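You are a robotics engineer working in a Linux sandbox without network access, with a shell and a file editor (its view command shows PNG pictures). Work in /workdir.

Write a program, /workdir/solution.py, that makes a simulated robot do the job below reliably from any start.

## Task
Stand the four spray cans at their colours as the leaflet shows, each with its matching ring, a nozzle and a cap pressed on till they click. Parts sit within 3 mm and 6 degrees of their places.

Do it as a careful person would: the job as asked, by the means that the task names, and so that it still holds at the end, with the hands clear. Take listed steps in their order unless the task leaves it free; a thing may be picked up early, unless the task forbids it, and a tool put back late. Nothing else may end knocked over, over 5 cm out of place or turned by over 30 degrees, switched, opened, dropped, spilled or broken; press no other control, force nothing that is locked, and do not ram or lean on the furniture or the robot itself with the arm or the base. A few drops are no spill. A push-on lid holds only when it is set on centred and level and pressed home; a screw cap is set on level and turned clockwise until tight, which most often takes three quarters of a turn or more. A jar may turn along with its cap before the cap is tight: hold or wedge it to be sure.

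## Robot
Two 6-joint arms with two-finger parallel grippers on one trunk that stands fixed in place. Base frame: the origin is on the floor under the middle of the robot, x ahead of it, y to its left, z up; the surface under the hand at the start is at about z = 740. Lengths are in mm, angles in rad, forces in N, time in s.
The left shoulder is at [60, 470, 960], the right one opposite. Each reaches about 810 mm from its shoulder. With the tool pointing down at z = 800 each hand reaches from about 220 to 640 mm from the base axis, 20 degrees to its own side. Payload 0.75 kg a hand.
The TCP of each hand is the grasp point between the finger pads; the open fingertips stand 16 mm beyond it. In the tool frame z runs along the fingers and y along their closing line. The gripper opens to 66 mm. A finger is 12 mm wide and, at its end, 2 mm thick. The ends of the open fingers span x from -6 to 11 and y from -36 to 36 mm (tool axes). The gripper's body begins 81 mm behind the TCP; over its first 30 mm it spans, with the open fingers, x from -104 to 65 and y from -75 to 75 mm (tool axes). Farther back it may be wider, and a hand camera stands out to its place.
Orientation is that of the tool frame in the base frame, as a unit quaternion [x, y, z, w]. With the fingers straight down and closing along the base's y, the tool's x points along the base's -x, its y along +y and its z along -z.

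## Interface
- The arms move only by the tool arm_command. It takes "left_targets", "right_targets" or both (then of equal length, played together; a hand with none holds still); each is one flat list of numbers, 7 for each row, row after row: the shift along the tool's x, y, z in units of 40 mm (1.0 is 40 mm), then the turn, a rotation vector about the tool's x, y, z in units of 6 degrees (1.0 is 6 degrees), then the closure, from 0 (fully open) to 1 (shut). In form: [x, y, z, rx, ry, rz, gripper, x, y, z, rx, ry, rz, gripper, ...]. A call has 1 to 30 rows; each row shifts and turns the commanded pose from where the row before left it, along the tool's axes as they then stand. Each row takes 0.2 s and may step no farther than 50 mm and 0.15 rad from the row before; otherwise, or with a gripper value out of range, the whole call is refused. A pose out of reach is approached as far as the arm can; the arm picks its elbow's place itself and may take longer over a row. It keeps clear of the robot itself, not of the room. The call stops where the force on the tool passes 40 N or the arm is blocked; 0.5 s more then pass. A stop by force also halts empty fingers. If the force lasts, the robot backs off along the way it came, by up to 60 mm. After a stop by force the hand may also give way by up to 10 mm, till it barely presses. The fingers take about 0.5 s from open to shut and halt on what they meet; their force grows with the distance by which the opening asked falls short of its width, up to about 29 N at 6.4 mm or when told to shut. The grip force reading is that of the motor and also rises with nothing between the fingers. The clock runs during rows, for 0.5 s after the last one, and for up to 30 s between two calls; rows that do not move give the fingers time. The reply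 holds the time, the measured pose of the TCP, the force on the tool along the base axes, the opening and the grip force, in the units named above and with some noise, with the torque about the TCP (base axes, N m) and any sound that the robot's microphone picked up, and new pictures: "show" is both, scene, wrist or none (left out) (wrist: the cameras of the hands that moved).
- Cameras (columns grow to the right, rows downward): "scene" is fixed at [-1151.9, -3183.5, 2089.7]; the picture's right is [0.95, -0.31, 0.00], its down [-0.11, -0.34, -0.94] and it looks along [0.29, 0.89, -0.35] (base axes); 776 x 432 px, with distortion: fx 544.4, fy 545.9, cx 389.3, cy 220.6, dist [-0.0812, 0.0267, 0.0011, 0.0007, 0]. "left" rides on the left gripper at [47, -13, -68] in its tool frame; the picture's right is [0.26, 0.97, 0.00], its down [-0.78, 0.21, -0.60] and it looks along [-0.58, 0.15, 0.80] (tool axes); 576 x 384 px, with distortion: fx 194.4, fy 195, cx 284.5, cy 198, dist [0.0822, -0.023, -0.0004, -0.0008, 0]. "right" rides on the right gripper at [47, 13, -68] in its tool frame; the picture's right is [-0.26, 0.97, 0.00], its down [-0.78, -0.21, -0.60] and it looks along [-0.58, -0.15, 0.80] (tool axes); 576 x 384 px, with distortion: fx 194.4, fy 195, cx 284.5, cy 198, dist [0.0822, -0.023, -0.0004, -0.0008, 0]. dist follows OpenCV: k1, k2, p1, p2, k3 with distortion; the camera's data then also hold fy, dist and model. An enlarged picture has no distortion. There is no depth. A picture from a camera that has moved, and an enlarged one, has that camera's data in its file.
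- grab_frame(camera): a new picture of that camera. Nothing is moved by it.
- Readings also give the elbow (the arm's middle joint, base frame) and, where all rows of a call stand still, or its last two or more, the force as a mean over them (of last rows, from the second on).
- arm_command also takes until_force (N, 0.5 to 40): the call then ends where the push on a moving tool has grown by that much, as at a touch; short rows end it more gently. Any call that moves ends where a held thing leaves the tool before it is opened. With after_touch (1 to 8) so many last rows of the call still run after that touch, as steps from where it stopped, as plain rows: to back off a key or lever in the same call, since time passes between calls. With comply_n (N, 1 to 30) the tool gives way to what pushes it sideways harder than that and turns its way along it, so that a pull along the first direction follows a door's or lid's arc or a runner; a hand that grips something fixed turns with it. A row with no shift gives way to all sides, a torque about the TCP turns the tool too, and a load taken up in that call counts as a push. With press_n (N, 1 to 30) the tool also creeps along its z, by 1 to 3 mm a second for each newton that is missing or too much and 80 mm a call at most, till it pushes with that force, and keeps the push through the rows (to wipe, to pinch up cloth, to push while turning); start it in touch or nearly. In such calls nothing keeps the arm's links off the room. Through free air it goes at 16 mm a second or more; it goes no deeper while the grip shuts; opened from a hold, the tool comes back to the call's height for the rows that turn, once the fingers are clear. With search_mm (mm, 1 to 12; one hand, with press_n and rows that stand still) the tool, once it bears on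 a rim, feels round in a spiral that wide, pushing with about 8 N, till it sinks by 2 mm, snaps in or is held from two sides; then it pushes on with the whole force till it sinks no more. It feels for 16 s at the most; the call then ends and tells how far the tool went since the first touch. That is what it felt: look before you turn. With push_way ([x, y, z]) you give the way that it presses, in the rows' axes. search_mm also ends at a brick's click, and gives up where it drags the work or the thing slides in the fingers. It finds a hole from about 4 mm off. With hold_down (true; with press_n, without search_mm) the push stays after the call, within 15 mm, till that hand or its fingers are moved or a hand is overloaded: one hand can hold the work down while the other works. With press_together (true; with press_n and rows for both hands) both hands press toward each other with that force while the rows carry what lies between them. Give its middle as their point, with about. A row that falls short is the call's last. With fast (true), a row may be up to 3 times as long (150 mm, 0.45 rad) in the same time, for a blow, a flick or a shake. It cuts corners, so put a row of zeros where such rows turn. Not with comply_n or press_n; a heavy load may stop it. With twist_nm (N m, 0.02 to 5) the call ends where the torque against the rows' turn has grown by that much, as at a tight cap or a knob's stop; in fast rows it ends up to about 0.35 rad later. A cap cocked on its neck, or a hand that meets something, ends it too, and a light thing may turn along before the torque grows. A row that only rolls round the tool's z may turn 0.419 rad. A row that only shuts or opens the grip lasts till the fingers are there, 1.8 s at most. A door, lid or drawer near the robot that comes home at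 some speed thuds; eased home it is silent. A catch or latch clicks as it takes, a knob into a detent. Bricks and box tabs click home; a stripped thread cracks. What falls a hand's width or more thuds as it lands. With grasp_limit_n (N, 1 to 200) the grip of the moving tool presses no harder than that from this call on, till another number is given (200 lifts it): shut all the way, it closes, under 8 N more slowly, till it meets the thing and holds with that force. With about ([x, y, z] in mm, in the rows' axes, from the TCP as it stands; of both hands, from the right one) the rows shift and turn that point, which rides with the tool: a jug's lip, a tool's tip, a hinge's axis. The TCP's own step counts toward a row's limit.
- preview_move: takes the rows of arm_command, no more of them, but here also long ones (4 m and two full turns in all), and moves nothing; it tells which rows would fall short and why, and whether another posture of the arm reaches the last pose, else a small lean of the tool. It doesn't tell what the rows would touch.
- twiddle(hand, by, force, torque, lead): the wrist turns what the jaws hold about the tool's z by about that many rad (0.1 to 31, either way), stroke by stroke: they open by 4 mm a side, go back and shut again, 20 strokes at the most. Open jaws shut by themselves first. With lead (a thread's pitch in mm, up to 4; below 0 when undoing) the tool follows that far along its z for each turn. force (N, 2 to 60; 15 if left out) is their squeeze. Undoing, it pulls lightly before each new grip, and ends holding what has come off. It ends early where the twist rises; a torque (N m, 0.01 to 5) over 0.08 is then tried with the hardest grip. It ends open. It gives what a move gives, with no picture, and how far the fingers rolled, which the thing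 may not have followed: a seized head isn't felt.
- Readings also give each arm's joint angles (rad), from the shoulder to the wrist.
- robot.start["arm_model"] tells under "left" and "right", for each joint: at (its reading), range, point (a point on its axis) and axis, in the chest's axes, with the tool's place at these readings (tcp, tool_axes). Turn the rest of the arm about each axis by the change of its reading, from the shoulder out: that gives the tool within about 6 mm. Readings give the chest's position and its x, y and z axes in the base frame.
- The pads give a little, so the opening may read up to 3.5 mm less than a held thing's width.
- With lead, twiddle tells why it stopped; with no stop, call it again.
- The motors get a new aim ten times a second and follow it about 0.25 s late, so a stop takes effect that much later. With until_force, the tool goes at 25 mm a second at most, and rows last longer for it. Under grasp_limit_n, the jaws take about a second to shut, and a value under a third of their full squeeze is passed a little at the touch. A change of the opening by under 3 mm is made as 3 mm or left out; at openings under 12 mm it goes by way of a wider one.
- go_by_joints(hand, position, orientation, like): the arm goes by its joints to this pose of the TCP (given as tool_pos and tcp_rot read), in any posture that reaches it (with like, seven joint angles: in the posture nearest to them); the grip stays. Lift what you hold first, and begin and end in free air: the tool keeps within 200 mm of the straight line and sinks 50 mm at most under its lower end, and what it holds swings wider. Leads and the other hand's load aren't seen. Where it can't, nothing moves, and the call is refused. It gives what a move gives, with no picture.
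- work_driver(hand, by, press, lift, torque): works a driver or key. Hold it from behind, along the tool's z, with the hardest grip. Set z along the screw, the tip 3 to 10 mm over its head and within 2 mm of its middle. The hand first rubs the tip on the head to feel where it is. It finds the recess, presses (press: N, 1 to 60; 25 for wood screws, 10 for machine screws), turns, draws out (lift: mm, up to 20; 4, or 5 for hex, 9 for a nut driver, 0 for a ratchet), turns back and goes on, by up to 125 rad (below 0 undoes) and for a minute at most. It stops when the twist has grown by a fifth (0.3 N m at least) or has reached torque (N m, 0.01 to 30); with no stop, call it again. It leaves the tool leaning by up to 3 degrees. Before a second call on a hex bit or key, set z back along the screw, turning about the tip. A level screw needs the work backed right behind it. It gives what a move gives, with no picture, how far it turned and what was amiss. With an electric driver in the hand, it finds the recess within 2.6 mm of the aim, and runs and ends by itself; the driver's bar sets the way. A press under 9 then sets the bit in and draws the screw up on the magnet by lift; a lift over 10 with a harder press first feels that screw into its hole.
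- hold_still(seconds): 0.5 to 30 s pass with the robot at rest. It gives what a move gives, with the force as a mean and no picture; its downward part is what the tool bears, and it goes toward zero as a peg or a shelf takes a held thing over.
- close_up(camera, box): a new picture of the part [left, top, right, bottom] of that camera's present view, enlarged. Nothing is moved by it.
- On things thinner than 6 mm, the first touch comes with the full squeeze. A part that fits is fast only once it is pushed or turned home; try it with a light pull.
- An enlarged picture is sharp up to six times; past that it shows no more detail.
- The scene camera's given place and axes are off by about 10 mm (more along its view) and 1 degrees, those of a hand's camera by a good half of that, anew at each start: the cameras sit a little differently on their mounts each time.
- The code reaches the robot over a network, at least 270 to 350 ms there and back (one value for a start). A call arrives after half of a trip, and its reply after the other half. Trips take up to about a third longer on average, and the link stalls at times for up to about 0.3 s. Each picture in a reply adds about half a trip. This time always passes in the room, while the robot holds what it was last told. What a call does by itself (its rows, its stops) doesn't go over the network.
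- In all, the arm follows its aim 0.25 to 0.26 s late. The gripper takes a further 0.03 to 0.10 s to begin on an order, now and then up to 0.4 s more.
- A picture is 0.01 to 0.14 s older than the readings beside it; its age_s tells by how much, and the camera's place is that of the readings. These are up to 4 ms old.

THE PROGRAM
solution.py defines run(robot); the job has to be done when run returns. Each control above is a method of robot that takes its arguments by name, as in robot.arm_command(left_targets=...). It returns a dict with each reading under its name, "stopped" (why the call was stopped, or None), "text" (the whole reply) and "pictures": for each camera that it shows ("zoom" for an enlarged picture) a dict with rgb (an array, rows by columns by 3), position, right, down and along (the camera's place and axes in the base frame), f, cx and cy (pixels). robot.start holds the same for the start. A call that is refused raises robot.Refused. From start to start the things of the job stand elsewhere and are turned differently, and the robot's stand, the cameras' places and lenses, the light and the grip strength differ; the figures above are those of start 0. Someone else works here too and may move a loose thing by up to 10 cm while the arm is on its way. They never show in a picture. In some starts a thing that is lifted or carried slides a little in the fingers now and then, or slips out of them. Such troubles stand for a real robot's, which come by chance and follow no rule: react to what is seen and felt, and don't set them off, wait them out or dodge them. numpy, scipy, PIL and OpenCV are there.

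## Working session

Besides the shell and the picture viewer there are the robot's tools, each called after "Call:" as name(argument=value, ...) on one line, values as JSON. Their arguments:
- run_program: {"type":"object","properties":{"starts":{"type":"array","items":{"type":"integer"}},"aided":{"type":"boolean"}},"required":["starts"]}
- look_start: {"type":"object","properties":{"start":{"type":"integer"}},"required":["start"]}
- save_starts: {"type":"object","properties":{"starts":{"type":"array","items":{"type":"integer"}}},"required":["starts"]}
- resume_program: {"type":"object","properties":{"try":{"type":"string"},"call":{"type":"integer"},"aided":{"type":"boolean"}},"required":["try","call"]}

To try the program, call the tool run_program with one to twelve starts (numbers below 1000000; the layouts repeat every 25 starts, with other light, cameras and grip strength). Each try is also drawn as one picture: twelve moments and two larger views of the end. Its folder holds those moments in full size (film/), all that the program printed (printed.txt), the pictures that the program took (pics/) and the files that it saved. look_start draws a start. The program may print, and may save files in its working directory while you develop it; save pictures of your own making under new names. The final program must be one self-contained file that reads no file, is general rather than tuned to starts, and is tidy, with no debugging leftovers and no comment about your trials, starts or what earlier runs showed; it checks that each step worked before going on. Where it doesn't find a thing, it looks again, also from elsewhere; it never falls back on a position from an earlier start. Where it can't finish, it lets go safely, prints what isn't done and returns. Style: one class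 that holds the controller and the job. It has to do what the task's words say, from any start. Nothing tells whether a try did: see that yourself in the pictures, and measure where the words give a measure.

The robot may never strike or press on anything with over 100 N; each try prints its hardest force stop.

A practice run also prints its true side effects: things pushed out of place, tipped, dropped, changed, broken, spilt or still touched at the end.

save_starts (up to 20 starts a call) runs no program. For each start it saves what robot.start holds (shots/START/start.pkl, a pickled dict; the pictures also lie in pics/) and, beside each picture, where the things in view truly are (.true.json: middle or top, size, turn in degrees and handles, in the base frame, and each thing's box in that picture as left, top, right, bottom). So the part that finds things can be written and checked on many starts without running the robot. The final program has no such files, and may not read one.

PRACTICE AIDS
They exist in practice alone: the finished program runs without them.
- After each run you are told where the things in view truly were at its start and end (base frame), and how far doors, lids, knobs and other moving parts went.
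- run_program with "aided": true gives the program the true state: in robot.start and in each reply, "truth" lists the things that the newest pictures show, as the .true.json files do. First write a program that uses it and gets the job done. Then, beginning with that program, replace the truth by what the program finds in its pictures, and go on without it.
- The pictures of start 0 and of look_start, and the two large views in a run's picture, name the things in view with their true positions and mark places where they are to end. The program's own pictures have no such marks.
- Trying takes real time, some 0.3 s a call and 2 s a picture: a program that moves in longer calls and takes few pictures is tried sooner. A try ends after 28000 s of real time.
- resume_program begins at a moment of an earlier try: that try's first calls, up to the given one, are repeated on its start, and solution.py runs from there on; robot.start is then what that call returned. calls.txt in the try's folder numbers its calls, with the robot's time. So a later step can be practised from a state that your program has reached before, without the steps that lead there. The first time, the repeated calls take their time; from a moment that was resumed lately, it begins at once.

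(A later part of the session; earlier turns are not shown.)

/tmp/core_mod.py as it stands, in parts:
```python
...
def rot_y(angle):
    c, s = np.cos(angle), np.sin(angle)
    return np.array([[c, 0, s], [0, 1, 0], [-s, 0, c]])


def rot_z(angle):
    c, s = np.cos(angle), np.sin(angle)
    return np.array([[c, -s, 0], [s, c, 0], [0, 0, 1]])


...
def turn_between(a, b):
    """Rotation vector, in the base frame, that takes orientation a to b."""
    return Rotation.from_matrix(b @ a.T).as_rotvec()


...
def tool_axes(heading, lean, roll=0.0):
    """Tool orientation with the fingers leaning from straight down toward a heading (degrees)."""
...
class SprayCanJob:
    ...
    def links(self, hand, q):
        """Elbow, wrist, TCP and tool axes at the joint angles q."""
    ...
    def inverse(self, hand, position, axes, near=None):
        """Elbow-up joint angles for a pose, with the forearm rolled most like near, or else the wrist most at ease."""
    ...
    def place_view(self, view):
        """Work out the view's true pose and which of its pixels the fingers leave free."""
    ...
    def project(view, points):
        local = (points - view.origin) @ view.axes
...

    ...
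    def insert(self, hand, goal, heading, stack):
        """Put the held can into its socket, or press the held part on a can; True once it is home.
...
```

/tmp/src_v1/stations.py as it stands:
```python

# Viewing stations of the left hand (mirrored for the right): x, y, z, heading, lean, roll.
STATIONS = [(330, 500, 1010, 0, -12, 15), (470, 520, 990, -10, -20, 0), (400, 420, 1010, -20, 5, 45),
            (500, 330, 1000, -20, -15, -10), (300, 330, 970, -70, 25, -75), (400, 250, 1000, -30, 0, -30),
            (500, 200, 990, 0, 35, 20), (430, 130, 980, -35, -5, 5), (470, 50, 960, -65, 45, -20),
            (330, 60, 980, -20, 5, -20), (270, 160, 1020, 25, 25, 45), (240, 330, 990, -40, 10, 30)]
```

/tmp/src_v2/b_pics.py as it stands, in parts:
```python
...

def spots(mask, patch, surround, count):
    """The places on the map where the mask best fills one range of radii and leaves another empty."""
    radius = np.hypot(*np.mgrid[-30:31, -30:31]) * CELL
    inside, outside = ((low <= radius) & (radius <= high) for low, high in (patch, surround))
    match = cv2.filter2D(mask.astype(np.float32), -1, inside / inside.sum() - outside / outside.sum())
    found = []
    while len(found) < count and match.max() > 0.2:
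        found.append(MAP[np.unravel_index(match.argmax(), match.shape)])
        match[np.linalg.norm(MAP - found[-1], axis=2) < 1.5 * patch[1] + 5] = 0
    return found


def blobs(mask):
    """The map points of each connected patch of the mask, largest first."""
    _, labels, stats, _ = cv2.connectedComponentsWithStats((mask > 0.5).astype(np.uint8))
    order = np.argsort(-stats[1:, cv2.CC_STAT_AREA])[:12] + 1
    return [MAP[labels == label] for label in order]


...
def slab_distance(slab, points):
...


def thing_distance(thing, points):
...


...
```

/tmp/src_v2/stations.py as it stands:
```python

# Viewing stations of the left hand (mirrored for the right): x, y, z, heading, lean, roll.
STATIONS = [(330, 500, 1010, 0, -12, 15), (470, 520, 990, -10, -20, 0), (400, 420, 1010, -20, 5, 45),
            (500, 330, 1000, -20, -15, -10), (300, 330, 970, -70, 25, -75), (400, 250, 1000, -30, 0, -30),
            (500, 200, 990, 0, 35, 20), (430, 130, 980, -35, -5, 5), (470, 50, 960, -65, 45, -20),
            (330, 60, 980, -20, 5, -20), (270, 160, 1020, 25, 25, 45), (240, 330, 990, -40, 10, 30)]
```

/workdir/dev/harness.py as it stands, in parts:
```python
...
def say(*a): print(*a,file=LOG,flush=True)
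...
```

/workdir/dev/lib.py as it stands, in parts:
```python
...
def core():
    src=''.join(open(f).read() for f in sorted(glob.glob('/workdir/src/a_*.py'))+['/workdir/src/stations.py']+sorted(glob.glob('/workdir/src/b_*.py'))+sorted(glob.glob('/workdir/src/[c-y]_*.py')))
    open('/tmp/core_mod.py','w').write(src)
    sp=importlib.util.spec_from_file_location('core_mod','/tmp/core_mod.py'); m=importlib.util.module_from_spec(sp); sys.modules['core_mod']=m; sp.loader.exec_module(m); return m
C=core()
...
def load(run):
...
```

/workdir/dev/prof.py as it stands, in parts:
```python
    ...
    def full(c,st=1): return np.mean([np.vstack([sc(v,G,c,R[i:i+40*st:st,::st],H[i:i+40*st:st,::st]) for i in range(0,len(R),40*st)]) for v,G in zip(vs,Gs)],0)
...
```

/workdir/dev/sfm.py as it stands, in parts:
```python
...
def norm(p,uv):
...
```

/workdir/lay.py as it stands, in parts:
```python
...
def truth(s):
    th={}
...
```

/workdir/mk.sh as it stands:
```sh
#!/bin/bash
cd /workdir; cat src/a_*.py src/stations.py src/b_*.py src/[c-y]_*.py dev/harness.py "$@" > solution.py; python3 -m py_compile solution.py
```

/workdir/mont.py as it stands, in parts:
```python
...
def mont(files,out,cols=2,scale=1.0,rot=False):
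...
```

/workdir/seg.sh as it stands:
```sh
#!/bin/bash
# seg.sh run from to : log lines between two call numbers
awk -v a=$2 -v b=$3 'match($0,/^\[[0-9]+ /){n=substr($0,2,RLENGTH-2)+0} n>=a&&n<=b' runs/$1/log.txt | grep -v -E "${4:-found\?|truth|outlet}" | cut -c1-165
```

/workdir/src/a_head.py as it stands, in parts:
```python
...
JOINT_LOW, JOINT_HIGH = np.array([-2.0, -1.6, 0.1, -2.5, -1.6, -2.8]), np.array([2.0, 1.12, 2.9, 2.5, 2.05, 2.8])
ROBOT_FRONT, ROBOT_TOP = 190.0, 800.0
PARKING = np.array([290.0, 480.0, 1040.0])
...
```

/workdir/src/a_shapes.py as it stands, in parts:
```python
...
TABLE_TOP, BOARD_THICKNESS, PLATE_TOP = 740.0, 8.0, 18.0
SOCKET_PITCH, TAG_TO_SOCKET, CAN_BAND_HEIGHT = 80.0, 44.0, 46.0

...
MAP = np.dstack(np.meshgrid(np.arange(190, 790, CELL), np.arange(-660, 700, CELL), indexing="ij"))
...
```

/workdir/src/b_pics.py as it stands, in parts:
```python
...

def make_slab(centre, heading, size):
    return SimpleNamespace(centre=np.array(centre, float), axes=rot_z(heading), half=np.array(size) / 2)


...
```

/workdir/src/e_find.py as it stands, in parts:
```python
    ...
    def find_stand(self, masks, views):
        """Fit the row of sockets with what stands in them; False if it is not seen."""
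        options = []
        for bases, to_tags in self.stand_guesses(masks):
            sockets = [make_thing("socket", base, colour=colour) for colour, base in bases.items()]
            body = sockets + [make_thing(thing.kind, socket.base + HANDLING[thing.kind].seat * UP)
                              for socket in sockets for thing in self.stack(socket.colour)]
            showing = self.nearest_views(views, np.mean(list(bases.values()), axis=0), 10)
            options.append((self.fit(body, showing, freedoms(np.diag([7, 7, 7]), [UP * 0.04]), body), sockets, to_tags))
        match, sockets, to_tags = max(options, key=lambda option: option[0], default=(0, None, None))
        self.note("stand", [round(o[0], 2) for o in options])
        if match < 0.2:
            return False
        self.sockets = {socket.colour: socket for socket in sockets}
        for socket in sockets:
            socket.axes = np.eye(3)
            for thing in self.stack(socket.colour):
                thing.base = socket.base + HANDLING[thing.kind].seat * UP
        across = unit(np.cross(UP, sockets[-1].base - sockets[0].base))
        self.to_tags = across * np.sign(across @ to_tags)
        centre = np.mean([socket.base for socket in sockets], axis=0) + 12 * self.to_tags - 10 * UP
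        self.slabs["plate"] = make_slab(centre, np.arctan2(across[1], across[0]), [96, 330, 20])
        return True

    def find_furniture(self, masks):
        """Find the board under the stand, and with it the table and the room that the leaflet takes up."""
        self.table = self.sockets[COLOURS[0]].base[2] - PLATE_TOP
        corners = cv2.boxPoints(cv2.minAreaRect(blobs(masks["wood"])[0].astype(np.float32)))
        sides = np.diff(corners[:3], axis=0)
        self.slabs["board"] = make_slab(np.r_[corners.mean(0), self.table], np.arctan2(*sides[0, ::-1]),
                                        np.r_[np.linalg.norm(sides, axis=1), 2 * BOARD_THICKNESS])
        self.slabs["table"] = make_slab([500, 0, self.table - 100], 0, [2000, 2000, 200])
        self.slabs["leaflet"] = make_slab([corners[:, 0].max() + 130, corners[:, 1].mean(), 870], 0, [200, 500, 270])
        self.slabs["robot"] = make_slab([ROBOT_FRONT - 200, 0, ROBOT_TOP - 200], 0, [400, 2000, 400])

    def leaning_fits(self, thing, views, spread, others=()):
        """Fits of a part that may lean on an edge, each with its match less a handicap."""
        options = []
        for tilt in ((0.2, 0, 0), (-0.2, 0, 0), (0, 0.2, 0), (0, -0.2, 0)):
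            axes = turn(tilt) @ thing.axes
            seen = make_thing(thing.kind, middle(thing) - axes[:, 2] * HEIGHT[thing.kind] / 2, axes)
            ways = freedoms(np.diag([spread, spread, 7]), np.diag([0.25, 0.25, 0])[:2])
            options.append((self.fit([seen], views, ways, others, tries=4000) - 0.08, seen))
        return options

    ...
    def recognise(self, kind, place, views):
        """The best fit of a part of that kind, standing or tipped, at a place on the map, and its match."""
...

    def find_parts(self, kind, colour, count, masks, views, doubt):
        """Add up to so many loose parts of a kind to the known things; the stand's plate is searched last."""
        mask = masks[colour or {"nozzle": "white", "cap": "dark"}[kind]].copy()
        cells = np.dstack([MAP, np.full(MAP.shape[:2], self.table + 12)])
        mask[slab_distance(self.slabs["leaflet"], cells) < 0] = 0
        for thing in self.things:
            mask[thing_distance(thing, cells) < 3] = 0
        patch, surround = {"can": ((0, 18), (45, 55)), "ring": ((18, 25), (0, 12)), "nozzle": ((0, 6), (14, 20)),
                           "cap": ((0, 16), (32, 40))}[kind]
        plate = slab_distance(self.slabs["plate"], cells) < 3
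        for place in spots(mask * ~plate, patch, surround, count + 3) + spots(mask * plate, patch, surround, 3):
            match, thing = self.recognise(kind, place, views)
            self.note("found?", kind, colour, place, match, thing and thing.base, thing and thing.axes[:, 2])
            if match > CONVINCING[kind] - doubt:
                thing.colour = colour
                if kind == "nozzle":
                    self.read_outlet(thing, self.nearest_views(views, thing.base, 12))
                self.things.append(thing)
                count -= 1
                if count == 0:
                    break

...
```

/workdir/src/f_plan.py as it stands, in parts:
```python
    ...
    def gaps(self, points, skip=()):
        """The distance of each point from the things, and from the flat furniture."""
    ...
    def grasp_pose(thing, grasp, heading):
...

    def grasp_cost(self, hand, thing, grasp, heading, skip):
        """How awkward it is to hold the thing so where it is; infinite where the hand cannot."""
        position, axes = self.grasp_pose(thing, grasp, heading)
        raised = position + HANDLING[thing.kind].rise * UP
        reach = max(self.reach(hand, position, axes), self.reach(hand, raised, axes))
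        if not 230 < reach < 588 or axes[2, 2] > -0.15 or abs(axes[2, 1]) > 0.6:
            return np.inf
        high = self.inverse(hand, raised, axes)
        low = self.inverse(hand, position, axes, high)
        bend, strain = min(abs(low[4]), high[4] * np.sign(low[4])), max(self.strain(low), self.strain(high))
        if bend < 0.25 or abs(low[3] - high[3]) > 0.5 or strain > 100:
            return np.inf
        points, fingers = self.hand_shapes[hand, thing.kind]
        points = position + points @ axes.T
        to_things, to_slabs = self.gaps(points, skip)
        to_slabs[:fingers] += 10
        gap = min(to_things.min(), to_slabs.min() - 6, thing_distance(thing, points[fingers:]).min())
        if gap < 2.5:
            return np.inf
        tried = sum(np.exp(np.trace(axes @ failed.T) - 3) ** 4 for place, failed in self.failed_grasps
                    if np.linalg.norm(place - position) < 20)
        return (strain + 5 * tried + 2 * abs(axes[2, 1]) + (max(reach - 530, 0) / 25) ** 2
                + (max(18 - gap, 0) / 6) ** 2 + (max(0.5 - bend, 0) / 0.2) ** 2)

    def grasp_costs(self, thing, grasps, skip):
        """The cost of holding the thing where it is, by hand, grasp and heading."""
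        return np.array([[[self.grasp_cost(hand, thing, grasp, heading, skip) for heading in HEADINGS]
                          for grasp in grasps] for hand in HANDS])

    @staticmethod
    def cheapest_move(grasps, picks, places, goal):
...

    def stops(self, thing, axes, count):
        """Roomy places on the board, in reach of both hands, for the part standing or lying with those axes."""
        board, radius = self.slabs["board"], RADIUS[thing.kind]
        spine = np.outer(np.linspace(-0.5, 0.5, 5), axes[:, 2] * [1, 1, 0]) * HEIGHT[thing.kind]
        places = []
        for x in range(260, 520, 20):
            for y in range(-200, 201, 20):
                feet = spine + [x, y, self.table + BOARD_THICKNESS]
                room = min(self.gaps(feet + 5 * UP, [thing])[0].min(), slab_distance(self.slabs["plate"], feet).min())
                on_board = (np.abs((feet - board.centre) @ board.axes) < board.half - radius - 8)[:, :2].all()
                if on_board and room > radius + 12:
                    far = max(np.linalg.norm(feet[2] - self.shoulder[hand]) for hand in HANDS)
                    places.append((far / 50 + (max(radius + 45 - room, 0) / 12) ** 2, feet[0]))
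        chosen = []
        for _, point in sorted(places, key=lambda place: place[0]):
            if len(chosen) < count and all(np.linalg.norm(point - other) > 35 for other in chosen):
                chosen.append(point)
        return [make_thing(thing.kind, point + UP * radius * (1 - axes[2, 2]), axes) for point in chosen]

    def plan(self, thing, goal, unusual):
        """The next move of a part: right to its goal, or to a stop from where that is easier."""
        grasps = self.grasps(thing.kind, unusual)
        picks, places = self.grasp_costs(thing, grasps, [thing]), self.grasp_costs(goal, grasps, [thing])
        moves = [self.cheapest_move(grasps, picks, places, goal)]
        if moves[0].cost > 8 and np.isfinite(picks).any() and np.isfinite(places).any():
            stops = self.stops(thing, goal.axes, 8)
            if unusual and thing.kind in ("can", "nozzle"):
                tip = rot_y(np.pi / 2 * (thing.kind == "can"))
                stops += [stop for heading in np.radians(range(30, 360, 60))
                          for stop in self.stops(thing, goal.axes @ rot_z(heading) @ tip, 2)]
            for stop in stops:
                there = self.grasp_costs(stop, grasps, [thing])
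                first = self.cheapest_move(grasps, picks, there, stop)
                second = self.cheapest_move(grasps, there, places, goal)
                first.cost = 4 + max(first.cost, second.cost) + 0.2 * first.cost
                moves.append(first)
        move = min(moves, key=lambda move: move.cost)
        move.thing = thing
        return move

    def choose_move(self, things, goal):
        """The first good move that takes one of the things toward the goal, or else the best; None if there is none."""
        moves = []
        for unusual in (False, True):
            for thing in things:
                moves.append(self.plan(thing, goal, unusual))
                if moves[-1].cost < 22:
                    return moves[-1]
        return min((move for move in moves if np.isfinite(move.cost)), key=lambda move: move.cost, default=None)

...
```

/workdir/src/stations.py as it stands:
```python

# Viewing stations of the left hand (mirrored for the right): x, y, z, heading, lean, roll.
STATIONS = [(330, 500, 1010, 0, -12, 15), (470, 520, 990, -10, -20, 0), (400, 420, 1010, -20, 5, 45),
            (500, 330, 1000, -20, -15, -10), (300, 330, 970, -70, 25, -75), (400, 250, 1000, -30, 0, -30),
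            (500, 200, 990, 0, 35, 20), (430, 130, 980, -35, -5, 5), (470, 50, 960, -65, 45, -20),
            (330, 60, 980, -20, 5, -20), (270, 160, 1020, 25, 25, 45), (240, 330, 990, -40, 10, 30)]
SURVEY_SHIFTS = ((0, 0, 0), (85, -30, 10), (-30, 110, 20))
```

```bash
cd /workdir; ./seg.sh 019_start6 812 836 'found\?|outlet|reach' | head -30; ls runs/019_start6/*.png; cd dev; python3 - <<'E'
from lib import *
j,V,d=load('019_start6')
for q in ([-0.99,-0.21,2.18,0.32,0.95,2.15],[-0.99,-0.17,2.18,0.29,0.93,2.16]):
    e,w,t,A=j.links('left',np.array(q)); print(e,w,t); print(A)
for v in V:
    if 820<v.call<860: print(v.n,v.call,v.tcp,v.f)
ims=[]
for s in (0,3,6,9,12,15):
    im=cv2.imread(f'/workdir/shots/{s}/pics/000_scene.png')
    import json; c=json.load(open(f'/workdir/shots/{s}/pics/000_scene.json'))
    P=np.array([100,0,850.])-c['position']; z=P@c['along']; u=c['cx']+c['f']*(P@c['right'])/z; vv=c['cy']+c['f']*(P@c['down'])/z
    r=int(c['f']*650/z); x0,y0=max(int(u-r),0),max(int(vv-r*.7),0)
    ims.append(cv2.resize(im[y0:y0+int(1.4*r),x0:x0+2*r],(500,350),interpolation=cv2.INTER_CUBIC))
cv2.imwrite('/tmp/m.png',np.vstack([np.hstack(ims[:3]),np.hstack(ims[3:])]))
E
```

```text
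[814 t1393] stand [0.33, 0.33, 0.02] 
   ODD red spray can [295.0, 232.0, 774.0] tilt 90 found 90
   ODD green spray can [554.0, 78.0, 766.0] tilt 90 found 89
   ODD black safety cap [440.0, -357.0, 759.0] tilt 15 found 14
[814 t1393] missing [] 
[814 t1393] PLAN can red 8.34 left 80 70 0 140 [359.44 217.07 770.57] [451.12 162.96 752.37] [0. 0. 1.] True 
[815 t1404] ROWS swing [ 0.05 -0.49  2.1  -0.    1.44  0.04] [-0.64  0.19  2.25  0.11 -0.52 -0.07] 
[818 t1414] locate socket 0.65 [0.71 0.8  0.26] [0. 0. 1.] v317
[820 t1419] ROWS swing [-0.65  0.15  2.23  0.12 -0.44 -0.09] [-0.99 -0.21  2.18  0.32  0.95  2.15] 
[824 t1431] locate can 0.6 [-0.49 -2.75 -2.4 ] [-0.99  0.16  0.03] v318
   ! STOPPED 833 arm_command stopped in row 6 (left hand): the force on the tool passed its limit at 48 N (the readings are from after the stop); the commanded pose 
[835 t1450] pick missed 
[836 t1450] locate can 0.61 [-1.05 -1.22 -0.52] [-0.97  0.22  0.03] v319
[836 t1450] PLAN can red 11.77 left 80 70 0 140 [357.91 213.1  767.64] [451.83 163.76 752.63] [0. 0. 1.] True 
runs/019_start6/film.png
[  57.64  473.59 1265.82] [ 209.31  242.5  1149.22] [277.87 231.17 962.  ]
[[ 0.93 -0.16  0.34]
 [-0.15 -0.99 -0.06]
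 [ 0.35  0.   -0.94]]
[  64.35  463.36 1265.75] [ 213.34  236.36 1138.18] [275.11 225.67 948.58]
[[ 0.94 -0.16  0.31]
 [-0.15 -0.99 -0.05]
 [ 0.31  0.   -0.95]]
318 824 [274.43 232.76 844.72] 355.8
319 836 [276.57 226.89 849.3 ] 370.5
320 841 [449.29 162.49 826.37] 477.7
321 847 [274.37 233.2  844.25] 349.7
322 858 [276.01 231.78 848.25] 365.0
```

View /tmp/m.png

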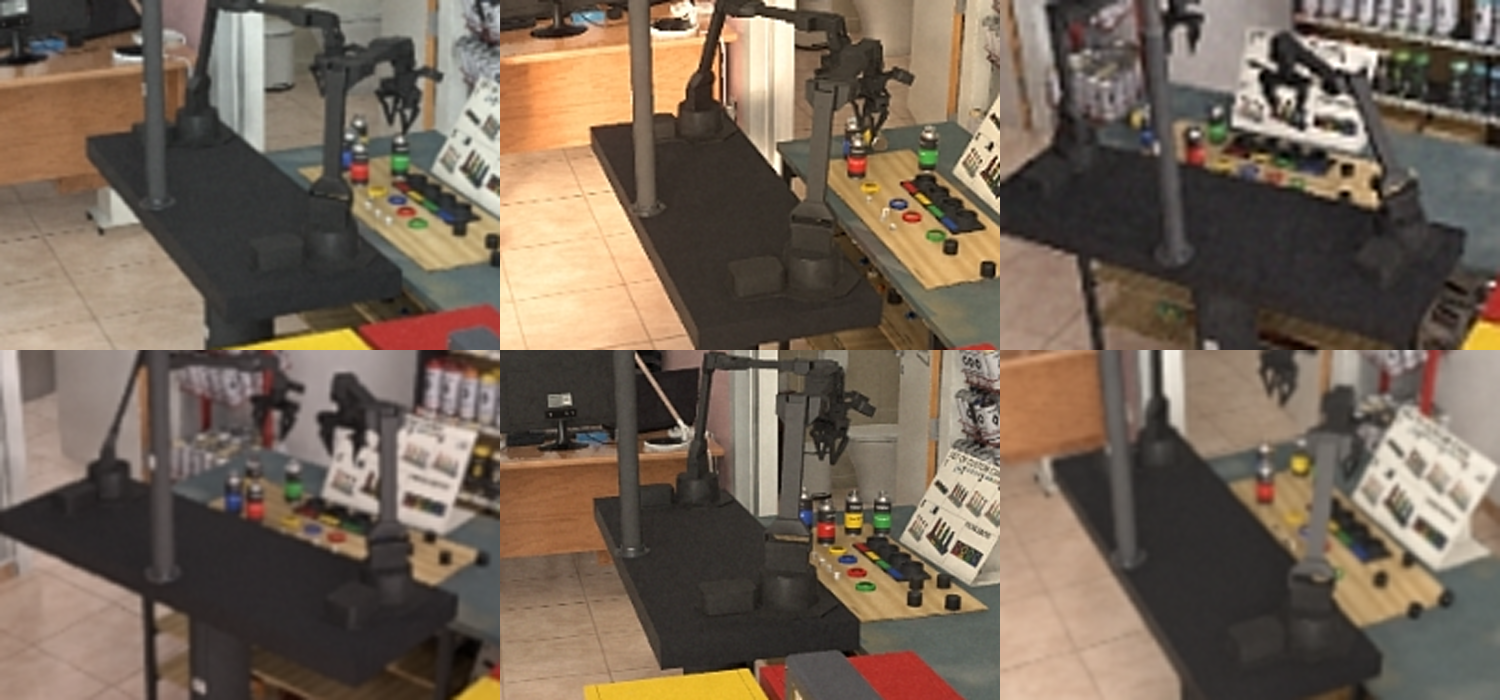

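```bash
cd /workdir; for f in dev/t20.py dev/t21.py dev/t23.py lay.py dev/e5.py; do echo "#### $f"; head -c 1800 $f; done
```

```text
#### dev/t20.py
from lib import *
import sys
j,V,d=load('014_start14')
j.find_missing(V[:24]); print(j.missing(), j.slabs['board'].centre, j.slabs['board'].half, j.slabs['leaflet'].centre)
for v in V[24:70]: print(v.n,v.call,v.hand[0],v.f.__round__(),v.origin.round(),[t['centre'] for t in v.truth if 'blue spray' in t['name'] or 'yellow spray' in t['name']])
#### dev/t21.py
from lib import *
import sys,time
def band(j,colour,place,views,th):
    grid=np.mgrid[-44:45:4,-44:45:4,16:100:4].reshape(3,-1).T+np.r_[place,j.table]
    votes=sum(C.tints(C.sample(v.rgb,j.project(v,grid)),j.wood)[colour] for v in views)
    return grid[votes>th*votes.max()].mean(0)
for run in ['014_start14','014_start6','014_start3','014_start5','013_start2','013_start7']:
    j,V,d=load(run); j.find_missing(V[:24]); masks=j.top_view(V[:24])
    for t in j.things:
        if t.kind=='can':
            c=t.base+46*t.axes[:,2]; vs=j.nearest_views(V[:24],c,10)
            print(run,t.colour,round(t.axes[2,2]),[band(j,t.colour,c[:2]+[8,-6],vs,th)-c for th in (.6,.75,.9)])
    if run=='014_start14':
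        W=V[48:72]; masks=j.top_view(W)
        for col in ('yellow','blue'):
          for p in C.spots(masks[col],(0,18),(45,55),4):
            vs=j.nearest_views(W,np.r_[p,760],10); print(col,p,len(vs),band(j,col,p,vs,.75))
        cv2.imwrite('/tmp/m.png',np.hstack([cv2.resize(v.rgb[...,::-1],None,fx=1,fy=1) for v in (W[8],W[6])]))
#### dev/t23.py
from lib import *
from types import SimpleNamespace as NS
import re
def wrap(a): return (a+180)%360-180
ims=[]
for run in sys.argv[1:]:
    j,V,d=load(run); j.top_view(V[:24])
    log=open(f'/workdir/runs/{run}/log.txt').read()
    for what,n in re.findall(r'(locate|held) nozzle .* v(\d+)',log):
        v=V[int(n)]; nxt=V[int(n)+1]
        t=min([t for t in nxt.things if t.kind=='nozzle'],key=lambda t:np.linalg.norm((t.base-v.tcp)))
        t=NS(**t.__dict__)
        tr=[x for x in v.truth if 'nozzle' in x['name']]
        if not tr: continue
        tr=min(tr,key=lambda x:np.linalg.norm(x['centre']-C.middle(t)))
        if np.linalg.norm(tr['centre']-C.middle(t))>12: continue
        e0=wrap(np.degrees(np.arctan2(t.axes[1,0],t.axes[0,0]))-tr['yaw']+90)
        ok=j.read_outlet(t,[v])
        e1=wrap(np.degrees(np.arctan2(t.axes[1,0],t.axes[0,0]))-tr['yaw']+90)
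        c=v.origin-t.base; face=wrap(np.degrees(np.arctan2(c[1],c[0]))-tr['yaw']+90)
        print(run,what,n,'true yaw',tr['yaw'],'believed err %.1f'%e0,'read',ok,'%.1f'%e1,'camera off outlet %.0f'%face,'elev %.0f'%np.degrees(np.arctan2(c[2],np.hypot(*c[:2]))))
        if what=='held':
            im=draw(j,v,[t]); u=j.project(v,(t.base+t.axes@C.OUTLET)[None])[0]; cv2.circle(im,tuple(u.astype(int)),4,(255,0,0),1); ims.append(im)
mont(ims[:9],'/tmp/m.png',3,.7)
#### lay.py
import json,pickle,glob,numpy as np
def truth(s):
    th={}
    for c in ['scene','left','right']:
        for t in json.load(open(f'shots/{s}/pics/000_{c}.true.json'))['things']:
            th[(t['name'],tuple(t['centre']))]=t
    return list(th.values())
if __name__=='__main__':
  for s in range(25):
    T=truth(s)
    d=pickle.load(open(f'shots/{s}/start.pkl','rb'))
    print('==',s,len(T),d['left_tool_pos'],d['right_tool_pos'])
    for k in ['stand','board','leaflet','can','cap','ring','nozzle']:
        L=[t for t in T if t['name'].split()[-1]==k]
        if L: print('  ',k,' '.join((t['name'][0] if k in('can','ring') else '')+'(%d,%d,%d'%tuple(t['centre'])+(',y%d'%t['yaw'] if k in ('stand','board','leaflet') or t['tilt'] else '')+(',T%d'%t['tilt'] if t['tilt'] else '')+')' for t in L))
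    o=[t['name'] for t in T if t['name'].split()[-1] not in ['stand','board','leaflet','can','cap','ring','nozzle']]
    if o: print(o)
#### dev/e5.py
def experiment(j):
    import re
    out=[]
    for hand in HANDS:
      s=SIDE[hand]
      j.take_turn(hand)
      for z in (775,860,980):
        for lean in (0,25,50):
          for heading in (0,-40,-80,40):
            ax=tool_axes(s*heading,lean)
            p0=np.array([400,s*150,z+0.])
            q=j.inverse(hand,p0,ax)
            here,facing=j.aim[hand]
            for y in (-80,0,80,160,260):
              if hand=='right' and (z!=775 or y not in (0,160)): continue
              if z!=775 and heading in (40,-80): continue
              pts=[np.array([400,s*max(y,100),z+0.]),np.array([330,s*y,z+0.]),np.array([60,s*y,z+0.])]
              rows=[];p,A=here,facing
              for P in pts:
                rows+=list(np.r_[A.T@(P-p)/40,A.T@turn_between(A,ax)/np.radians(6),0]);p,A=P,ax
              try: t=j.robot.preview_move(**{hand+'_targets':[float(x) for x in rows]})['text']
              except Exception as e: t='EXC '+str(e)
              out.append((hand,z,lean,heading,y,t))
    pickle.dump(out,open('probe.pkl','wb'))
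    for o in out[:4]: say(o)
```

```bash
cd /workdir; cat > dev/e7.py <<'E'
def experiment(j):
    hand='left'
    def probe(pts,ax,tag):
        rows=[];p,A=j.aim[hand]
        for P in pts:
            P=np.array(P,float); rows+=list(np.r_[A.T@(P-p)/40,A.T@turn_between(A,ax)/np.radians(6),0]);p,A=P,ax
        try: t=j.robot.preview_move(**{hand+'_targets':[float(x) for x in rows]})['text']
        except Exception as e: t='EXC '+str(e)
        say(tag,pts[-1],t.replace('\n',' | ')[:230])
    for x in (80,120,140,160,180,200):
        probe([(x,200,1000),(x,200,760)],tool_axes(-90,0),'down')
    for z in (770,800,830,845,860):
        probe([(330,200,1000),(330,200,z),(60,200,z)],tool_axes(0,0),'in0')
        probe([(330,200,1000),(330,200,z),(60,200,z)],tool_axes(-90,0),'in90')
    for z in (770,790,810):
        probe([(380,230,1000),(380,230,z),(160,230,z)],tool_axes(-9,20,180-20),'odd')
    for y in (300,380,470,560,640):
        probe([(380,y,1000),(380,y,780),(100,y,780)],tool_axes(0,0),'side')
E
./mk.sh dev/e7.py
```

```text
(no output)
```

Call:
run_program(starts=[6], aided=true)

```text
start 6: the program ran to its end; ended at 8 s after 24 calls; force stops 0; side effects: none; picture: runs/020_start6/film.png
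truly, at the start (base frame, mm): can stand middle [440.0, 50.0, 764.0], turned -90.0 degrees; red spray can middle [304.0, 248.0, 813.0], turned 104.0 degrees; yellow spray can middle [449.0, 540.0, 766.0], turned -1.0 degrees; green spray can middle [453.0, 262.0, 813.0], turned -172.0 degrees; blue spray can middle [349.0, 428.0, 813.0], turned -150.0 degrees; red colour ring middle [335.0, 9.0, 754.0], turned -90.0 degrees; black safety cap middle [293.0, -225.0, 763.0], turned 23.0 degrees; yellow colour ring middle [335.0, 175.0, 754.0], turned -90.0 degrees; black safety cap middle [405.0, -271.0, 763.0], turned -136.0 degrees; green colour ring middle [324.0, -67.0, 754.0], turned -36.0 degrees; black safety cap middle [433.0, -169.0, 763.0], turned 110.0 degrees; blue colour ring middle [335.0, 92.0, 754.0], turned -90.0 degrees; black safety cap middle [440.0, -356.0, 759.0], turned -21.0 degrees; custom can board middle [370.0, 50.0, 744.0], turned -90.0 degrees; custom can leaflet middle [664.0, 70.0, 873.0], turned -89.0 degrees
truly, at the end (base frame, mm): can stand middle [440.0, 50.0, 764.0], turned -90.0 degrees; red spray can middle [304.0, 248.0, 813.0], turned 104.0 degrees; yellow spray can middle [449.0, 540.0, 766.0], turned -1.0 degrees; green spray can middle [453.0, 262.0, 813.0], turned -172.0 degrees; blue spray can middle [349.0, 428.0, 813.0], turned -150.0 degrees; red colour ring middle [335.0, 9.0, 754.0], turned -90.0 degrees; black safety cap middle [293.0, -225.0, 763.0], turned 23.0 degrees; yellow colour ring middle [335.0, 175.0, 754.0], turned -90.0 degrees; black safety cap middle [405.0, -271.0, 763.0], turned -136.0 degrees; green colour ring middle [324.0, -67.0, 754.0], turned -36.0 degrees; black safety cap middle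 [433.0, -169.0, 763.0], turned 110.0 degrees; blue colour ring middle [335.0, 92.0, 754.0], turned -90.0 degrees; black safety cap middle [440.0, -356.0, 759.0], turned -21.0 degrees; custom can board middle [370.0, 50.0, 744.0], turned -90.0 degrees; custom can leaflet middle [664.0, 70.0, 873.0], turned -89.0 degrees
stacks {'red': 0, 'yellow': 0, 'green': 0, 'blue': 0} cpu 1
```

```bash
cd /workdir; cut -c1-200 runs/020_start6/log.txt; python3 - <<'E'
import sys; sys.path.insert(0,'/workdir')
from lay import truth
for s in range(25):
    T=truth(s); st=[t for t in T if t['name']=='can stand'][0]
    print(s,st['centre'][:2],' '.join(t['name'][0]+'(%d,%d%s)'%(t['centre'][0],t['centre'][1],' T%d'%t['tilt'] if t['tilt'] else '') for t in T if 'spray' in t['name']))
E
```

```text
down (80, 200, 760) left hand would fall short: row 2 (row 2: the arm would meet the robot's body; short by 92.0 mm and 0.0 rad; no clear posture reaches the last pose from here)
down (120, 200, 760) left hand would fall short: row 2 (row 2: the arm would meet the robot's body; short by 90.0 mm and 0.0 rad; no clear posture reaches the last pose from here)
down (140, 200, 760) left hand would fall short: row 2 (row 2: the arm would meet the robot's body; short by 90.0 mm and 0.0 rad; no clear posture reaches the last pose from here)
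down (160, 200, 760) left hand would fall short: row 2 (row 2: the arm would meet the robot's body; short by 90.0 mm and 0.0 rad; no clear posture reaches the last pose from here)
down (180, 200, 760) left hand would fall short: row 2 (row 2: the arm would meet the robot's body; short by 90.0 mm and 0.0 rad; no clear posture reaches the last pose from here)
down (200, 200, 760) left hand would fall short: row 2 (row 2: the arm would meet the robot's body; short by 89.0 mm and 0.0 rad; no clear posture reaches the last pose from here)
in0 (60, 200, 770) left hand would fall short: row 3 (row 3: the arm would meet the robot's body; short by 144.0 mm and 0.0 rad; no clear posture reaches the last pose from here)
in90 (60, 200, 770) left hand would fall short: row 3 (row 3: the arm would meet the robot's body; short by 176.0 mm and 0.0 rad; no clear posture reaches the last pose from here)
in0 (60, 200, 800) left hand would fall short: row 3 (row 3: the arm would meet the robot's body; short by 134.0 mm and 0.0 rad; no clear posture reaches the last pose from here)
in90 (60, 200, 800) left hand would fall short: row 3 (row 3: the arm would meet the robot's body; short by 169.0 mm and 0.0 rad; no clear posture reaches the last pose from here)
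in0 (60, 200, 830) left hand would fall short: row 3 (row 3: the arm would meet the robot's body; short by 127.0 mm and 0.0 rad; no clear posture reaches the last pose from here)
in90 (60, 200, 830) left hand would fall short: row 3 (row 3: the arm would meet the robot's body; short by 157.0 mm and 0.0 rad; no clear posture reaches the last pose from here)
in0 (60, 200, 845) left hand would fall short: row 3 (row 3: the arm would meet the robot's body; short by 126.0 mm and 0.0 rad; no clear posture reaches the last pose from here)
in90 (60, 200, 845) left hand would fall short: row 3 (row 3: the arm would meet the robot's body; short by 151.0 mm and 0.0 rad; no clear posture reaches the last pose from here)
in0 (60, 200, 860) every row is in reach
in90 (60, 200, 860) every row is in reach
odd (160, 230, 770) left hand would fall short: row 3 (row 3: the arm would meet the robot's body; short by 153.0 mm and 0.0 rad; no clear posture reaches the last pose from here)
odd (160, 230, 790) left hand would fall short: row 3 (row 3: the arm would meet the robot's body; short by 69.0 mm and 0.0 rad; no clear posture reaches the last pose from here)
odd (160, 230, 810) left hand would fall short: row 3 (row 3: the arm would meet the robot's body; short by 58.0 mm and 0.0 rad; no clear posture reaches the last pose from here)
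side (100, 300, 780) left hand would fall short: row 3 (row 3: the arm would meet the robot's body; short by 104.0 mm and 0.0 rad; no clear posture reaches the last pose from here)
side (100, 380, 780) left hand would fall short: row 3 (row 3: the arm would meet the robot's body; short by 104.0 mm and 0.0 rad; no clear posture reaches the last pose from here)
side (100, 470, 780) left hand would fall short: row 3 (row 3: the arm would meet the robot's body; short by 131.0 mm and 0.0 rad; no clear posture reaches the last pose from here)
side (100, 560, 780) left hand would fall short: row 3 (row 3: the arm would meet the robot's body; short by 115.0 mm and 0.0 rad; no clear posture reaches the last pose from here)
side (100, 640, 780) left hand would fall short: row 3 (row 3: the arm would meet the robot's body; short by 102.0 mm and 0.0 rad; no clear posture reaches the last pose from here)
0 [550.0, -52.0] r(425,151) y(531,386) g(559,176) b(445,259)
1 [490.0, 50.0] r(462,301) y(535,403) g(552,315) b(378,363)
2 [523.0, 49.0] r(410,303) y(499,541 T90) g(548,318) b(388,534 T90)
3 [587.0, -47.0] r(445,204) y(584,432 T90) g(659,194) b(480,324)
4 [443.0, 100.0] r(376,345) y(412,441) g(510,330) b(299,388)
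5 [541.0, -49.0] r(512,182) y(561,325) g(593,157) b(433,238)
6 [440.0, 50.0] r(304,248) y(449,540 T90) g(453,262) b(349,428)
7 [599.0, 39.0] r(470,249) y(534,474) g(600,270) b(452,383)
8 [540.0, -50.0] r(470,195) y(569,430 T90) g(603,199) b(461,447 T90)
9 [490.0, -50.0] r(324,155) y(457,272) g(511,165) b(326,236)
10 [591.0, -48.0] r(527,199) y(594,448 T90) g(654,231) b(435,374)
11 [532.0, -57.0] r(347,163) y(481,276) g(526,170) b(343,434 T90)
12 [490.0, 0.0] r(382,216) y(491,288) g(571,262) b(362,365)
13 [497.0, -96.0] r(381,142) y(411,340) g(553,220) b(418,239)
14 [588.0, 57.0] r(473,266) y(613,410) g(570,294) b(477,543 T90)
15 [440.0, 0.0] r(299,243) y(474,352) g(500,272) b(358,367)
16 [489.0, -5.0] r(417,240) y(474,481 T90) g(485,236) b(373,480 T90)
17 [540.0, -50.0] r(513,186) y(578,387) g(611,222) b(389,453 T90)
18 [490.0, -50.0] r(383,186) y(509,337) g(537,195) b(420,311)
19 [490.0, 50.0] r(420,295) y(525,409) g(538,294) b(443,419)
20 [493.0, -6.0] r(334,244) y(439,481 T90) g(524,239) b(332,477 T90)
21 [440.0, -50.0] r(370,195) y(468,442 T90) g(526,211) b(360,335)
22 [497.0, 57.0] r(428,302) y(524,547 T90) g(528,302) b(431,420)
23 [488.0, -42.0] r(438,198) y(376,383) g(547,214) b(334,235)
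24 [490.0, 100.0] r(366,299) y(461,465) g(546,349) b(345,392)
```

```bash
cd /workdir; cp -r src /tmp/src_v3; python3 - <<'E'
import re
def sub(f,a,b,n=1):
    s=open(f).read(); assert s.count(a)>=1,(f,a); open(f,'w').write(s.replace(a,b) if n==0 else s.replace(a,b,n))
open('src/stations.py','w').write('''
# Viewing stations of the left hand (mirrored for the right): x, y, z, heading, lean, roll.
STATIONS = [(330, 500, 1010, 0, -12, 15), (470, 520, 990, -10, -20, 0), (400, 420, 1010, -20, 5, 45),
            (500, 330, 1000, -20, -15, -10), (300, 330, 970, -70, 25, -75), (400, 250, 1000, -30, 0, -30),
            (500, 200, 990, 0, 35, 20), (430, 130, 980, -35, -5, 5), (470, 50, 960, -65, 45, -20),
            (330, 60, 980, -20, 5, -20), (290, 110, 980, -20, -25, 0), (270, 160, 1020, 25, 25, 45),
            (260, 170, 970, -90, -12, 0), (240, 330, 990, -40, 10, 30), (280, 400, 1000, 60, -10, 0)]
SURVEY_SHIFTS = ((0, 0, 0), (85, -30, 10), (-30, 110, 20))
''')
sub('src/a_head.py','ROBOT_FRONT, ROBOT_TOP = 190.0, 800.0','ROBOT_FRONT, ROBOT_TOP = 188.0, 835.0')
sub('src/b_pics.py','''def make_slab(centre, heading, size):
    return SimpleNamespace(centre=np.array(centre, float), axes=rot_z(heading), half=np.array(size) / 2)''',
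'''def make_slab(centre, axes, size):
    return SimpleNamespace(centre=np.array(centre, float), axes=axes, half=np.array(size) / 2)''')
sub('src/e_find.py','make_slab(centre, np.arctan2(across[1], across[0]), [96, 330, 20])','make_slab(centre, rot_z(np.arctan2(across[1], across[0])), [96, 330, 20])')
s=open('src/e_find.py').read()
a=s.index('        self.slabs["board"] = make_slab'); b=s.index('    def leaning_fits')
s=s[:a]+'''        self.slabs["board"] = make_slab(np.r_[corners.mean(0), self.table], rot_z(np.arctan2(*sides[0, ::-1])),
                                        np.r_[np.linalg.norm(sides, axis=1), 2 * BOARD_THICKNESS])
        self.slabs["table"] = make_slab([500, 0, self.table - 100], np.eye(3), [2000, 2000, 200])
        self.slabs["robot"] = make_slab([ROBOT_FRONT - 200, 0, ROBOT_TOP - 200], np.eye(3), [400, 2000, 400])
        foot = np.r_[np.sort(corners[:, 0])[2:].mean() + LEAFLET_GAP, corners[:, 1].mean(), self.table]
        slope = rot_y(LEAFLET_LEAN)
        self.slabs["leaflet"] = make_slab(foot + slope @ (LEAFLET_ROOM * [0.5, 0, 0.5]), slope, LEAFLET_ROOM)

'''+s[b:]
a=s.index('    def find_parts'); b=s.index('            match, thing = self.recognise(kind, place, views)')
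s=s[:a]+'''    def find_parts(self, kind, colour, count, masks, views, doubt):
        """Add up to so many loose parts of a kind to the known things: from the board, the table or the stand."""
        mask = masks[colour or {"nozzle": "white", "cap": "dark"}[kind]].copy()
        cells = np.dstack([MAP, np.full(MAP.shape[:2], self.table + 12)])
        for thing in self.things:
            mask[thing_distance(thing, cells) < 3] = 0
        patch, surround = {"can": ((0, 18), (45, 55)), "ring": ((18, 25), (0, 12)), "nozzle": ((0, 6), (14, 20)),
                           "cap": ((0, 16), (32, 40))}[kind]
        to_board, to_plate, to_leaflet = (slab_distance(self.slabs[name], cells) for name in ("board", "plate", "leaflet"))
        mask[(to_board > 30) & (np.abs(MAP[..., 1] - self.slabs["leaflet"].centre[1]) < LEAFLET_ROOM[1] / 2 + 30)
             & (MAP[..., 0] > self.slabs["board"].centre[0])] = 0
        zones = [((to_plate > 3) & (to_board < 15), count + 2), (to_board >= 15, 3), (to_plate <= 3, 3)]
        for place in [place for zone, most in zones for place in spots(mask, zone, patch, surround, most)]:
'''+s[b:]
open('src/e_find.py','w').write(s)
sub('src/a_shapes.py','SOCKET_PITCH,','LEAFLET_GAP, LEAFLET_LEAN, LEAFLET_ROOM = 20.0, np.radians(26), np.array([120.0, 560.0, 305.0])\nSOCKET_PITCH,')
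E
cd dev; python3 - <<'E'
from lib import *
ims=[]
for run in ('019_start15','018_start10'):
  j,V,d=load(run)
  L=[t for v in V for t in v.truth if 'leaflet' in t['name']][0]
  c=np.array(L['centre']); R=C.rot_z(np.radians(L['yaw']+90))
  for v in (V[6],V[18]):
    j.place_view(v)
    im=np.ascontiguousarray(v.rgb[...,::-1])
    for lean,col in ((20,(0,0,255)),(27,(0,255,0)),(34,(255,0,0))):
        t=np.tan(np.radians(lean))*265
        P=np.array([[-96,-210,-133],[-96,210,-133],[-96+t,210,132],[-96+t,-210,132],[-96,-210,-133]],float)
        P=np.vstack([np.linspace(a,b,40) for a,b in zip(P,P[1:])])@R.T+c
        for u in j.project(v,P): cv2.circle(im,tuple(np.clip(u,-999,999).astype(int)),1,col,-1)
    ims.append(im)
mont(ims,'/tmp/m.png',2,1)
E
```

```text
(no output)
```

View /tmp/m.png

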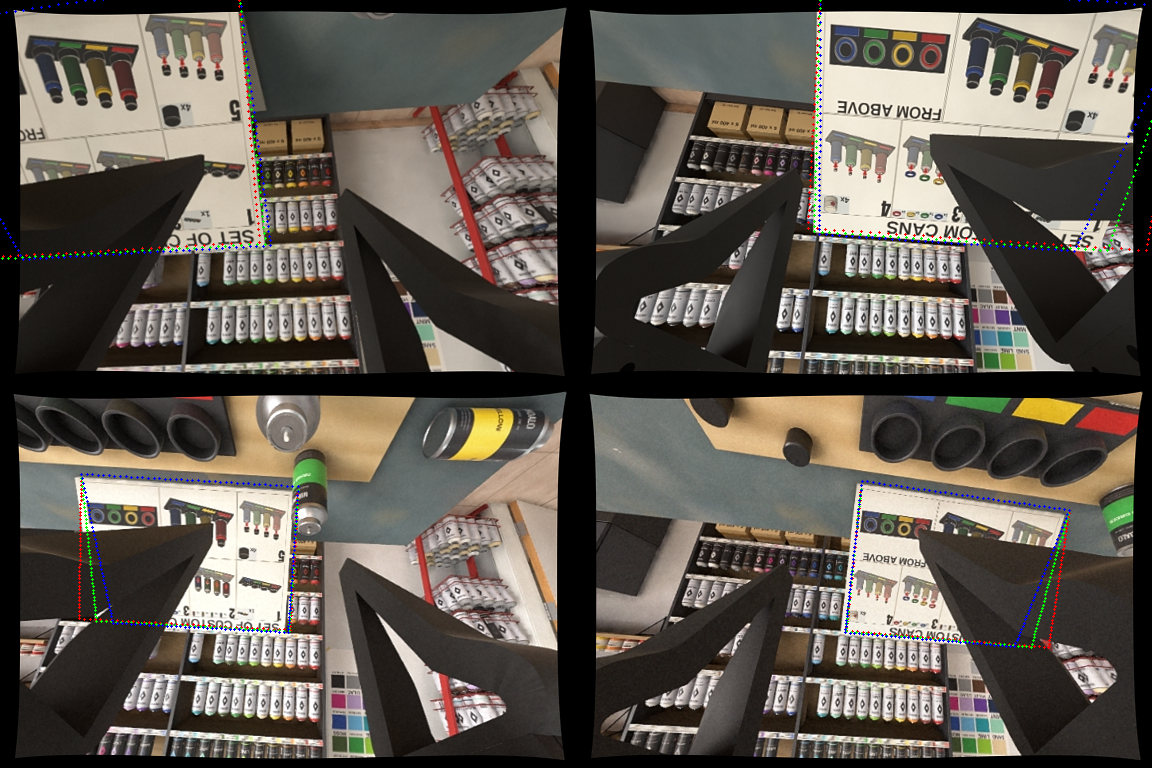

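```bash
cd /workdir; python3 - <<'E'
def sub(f,a,b):
    s=open(f).read(); assert s.count(a)==1,(f,a,s.count(a)); open(f,'w').write(s.replace(a,b))
def cut(f,a,b,new):
    s=open(f).read(); i=s.index(a); k=s.index(b,i) if b else len(s); open(f,'w').write(s[:i]+new+s[k:])
cut('src/b_pics.py','def spots(','def blobs(','''def spots(mask, zone, patch, surround, count):
    """The places in a zone of the map where the mask best fills one range of radii and leaves another empty."""
    radius = np.hypot(*np.mgrid[-30:31, -30:31]) * CELL
    inside, outside = ((low <= radius) & (radius <= high) for low, high in (patch, surround))
    match = cv2.filter2D(mask.astype(np.float32), -1, inside / inside.sum() - outside / outside.sum())
    found = []
    while len(found) < count and match.max() > 0.2:
        peak = np.unravel_index(match.argmax(), match.shape)
        found += [MAP[peak]] * bool(zone[peak])
        match[np.linalg.norm(MAP - MAP[peak], axis=2) < 1.5 * patch[1] + 5] = 0
    return found


''')
cut('src/e_find.py','        to_board, to_plate, to_leaflet','            match, thing = self.recognise','''        board, plate = slab_distance(self.slabs["board"], cells) < 20, slab_distance(self.slabs["plate"], cells) < 3
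        x, y = np.moveaxis(MAP - self.slabs["board"].centre[:2], -1, 0)
        table = ~board & ((x < 0) | (np.abs(y) > LEAFLET_ROOM[1] / 2 + 30))
        for place in (spots(mask * ~plate, board, patch, surround, count + 2)
                      + spots(mask, table, patch, surround, 3) + spots(mask * plate, board, patch, surround, 3)):
''')

# planner
cut('src/f_plan.py','    def grasp_cost(self','    def grasp_costs','''    def pose_cost(self, hand, thing, position, axes, skip, slack=0.0):
        """How awkward a pose of the hand round the thing is; infinite where it is off limits by more than the slack."""
        raised = position + HANDLING[thing.kind].rise * UP
        reach = max(self.reach(hand, position, axes), self.reach(hand, raised, axes))
        if not 230 < reach < 588 + slack or axes[2, 2] > -0.15 or abs(axes[2, 1]) > 0.6:
            return np.inf
        high = self.inverse(hand, raised, axes)
        low = self.inverse(hand, position, axes, high)
        bend, strain = min(abs(low[4]), high[4] * np.sign(low[4])), max(self.strain(low), self.strain(high))
        if bend < 0.25 - slack / 60 or abs(low[3] - high[3]) > 0.5 + slack / 60 or strain > 100:
            return np.inf
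        points, fingers = self.hand_shapes[hand, thing.kind]
        points = position + points @ axes.T
        to_things, to_slabs = self.gaps(points, skip)
        to_slabs[:fingers] += 10
        gap = min(to_things.min(), to_slabs.min() - 6, thing_distance(thing, points[fingers:]).min())
        if gap < 2.5 - slack:
            return np.inf
        tried = sum(np.exp(np.trace(axes @ failed.T) - 3) ** 4 for place, failed in self.failed_grasps
                    if np.linalg.norm(place - position) < 20)
        return (strain + 12 * tried + 2 * abs(axes[2, 1]) + (max(reach - 530, 0) / 25) ** 2
                + (max(18 - gap, 0) / 6) ** 2 + (max(0.5 - bend, 0) / 0.2) ** 2)

''')
cut('src/f_plan.py','    def grasp_costs','    def stops(','''    def grasp_costs(self, thing, grasps, skip):
        """The cost of holding the thing where it is, by hand, grasp and heading."""
        return np.array([[[self.pose_cost(hand, thing, *self.grasp_pose(thing, grasp, heading), skip) + grasp.cost / 2
                           for heading in HEADINGS] for grasp in grasps] for hand in HANDS])

''')
cut('src/f_plan.py','    def plan(self','    def choose_move','''    def plan(self, thing, goal, unusual):
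        """The first of the moves that take a part to its goal most easily, by way of up to two stops.

        Costs are kept for each turn of the part about its own axis, since a nozzle has to arrive with none."""
        def moves(source, target):
            return source[..., None] + target[..., TURNED]

        grasps = self.grasps(thing.kind, unusual)
        picks = self.grasp_costs(thing, grasps, [thing])
        places, costs = [goal], [self.grasp_costs(goal, grasps, [thing])]
        to_go = [np.where(HEADINGS * (thing.kind == "nozzle"), np.inf, 0)]
        if (moves(picks, costs[0]) + to_go[0]).min() > 8 and np.isfinite(picks).any():
            places += self.stops(thing, np.eye(3), 8)
            for heading in np.radians(range(0, 360, 45)) if unusual else ():
                places += self.stops(thing, rot_z(heading) @ rot_y(np.pi / 2), 2)
            costs += [self.grasp_costs(stop, grasps, [thing]) for stop in places[1:]]
            to_go += [np.full(len(HEADINGS), np.inf) for _ in places[1:]]
            steps = [[moves(source, target).min((0, 1, 2)) for target in costs] for source in costs[1:]]
            for _ in range(2):
                to_go[1:] = 3 + (np.array(steps)[:, :, None] + np.array(to_go)[:, TURNED]).min((1, 3))
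        totals = np.array([moves(picks, target) + rest for target, rest in zip(costs, to_go)])
        place, hand, grasp, pick, spin = np.unravel_index(totals.argmin(), totals.shape)
        move = SimpleNamespace(cost=totals.min(), thing=thing, goal=places[place], hand=HANDS[hand],
                               grasp=grasps[grasp], pick=HEADINGS[pick], place=HEADINGS[pick])
        move.goal.axes = move.goal.axes @ rot_z(np.radians(HEADINGS[spin]))
        return move

''')
E
grep -n "HEADINGS" src/*.py | cut -c1-140
```

```text
src/a_shapes.py:59:HEADINGS = tuple(range(0, 360, 10))
src/f_plan.py:69:                           for heading in HEADINGS] for grasp in grasps] for hand in HANDS])
src/f_plan.py:100:        to_go = [np.where(HEADINGS * (thing.kind == "nozzle"), np.inf, 0)]
src/f_plan.py:106:            to_go += [np.full(len(HEADINGS), np.inf) for _ in places[1:]]
src/f_plan.py:113:                               grasp=grasps[grasp], pick=HEADINGS[pick], place=HEADINGS[pick])
src/f_plan.py:114:        move.goal.axes = move.goal.axes @ rot_z(np.radians(HEADINGS[spin]))
```

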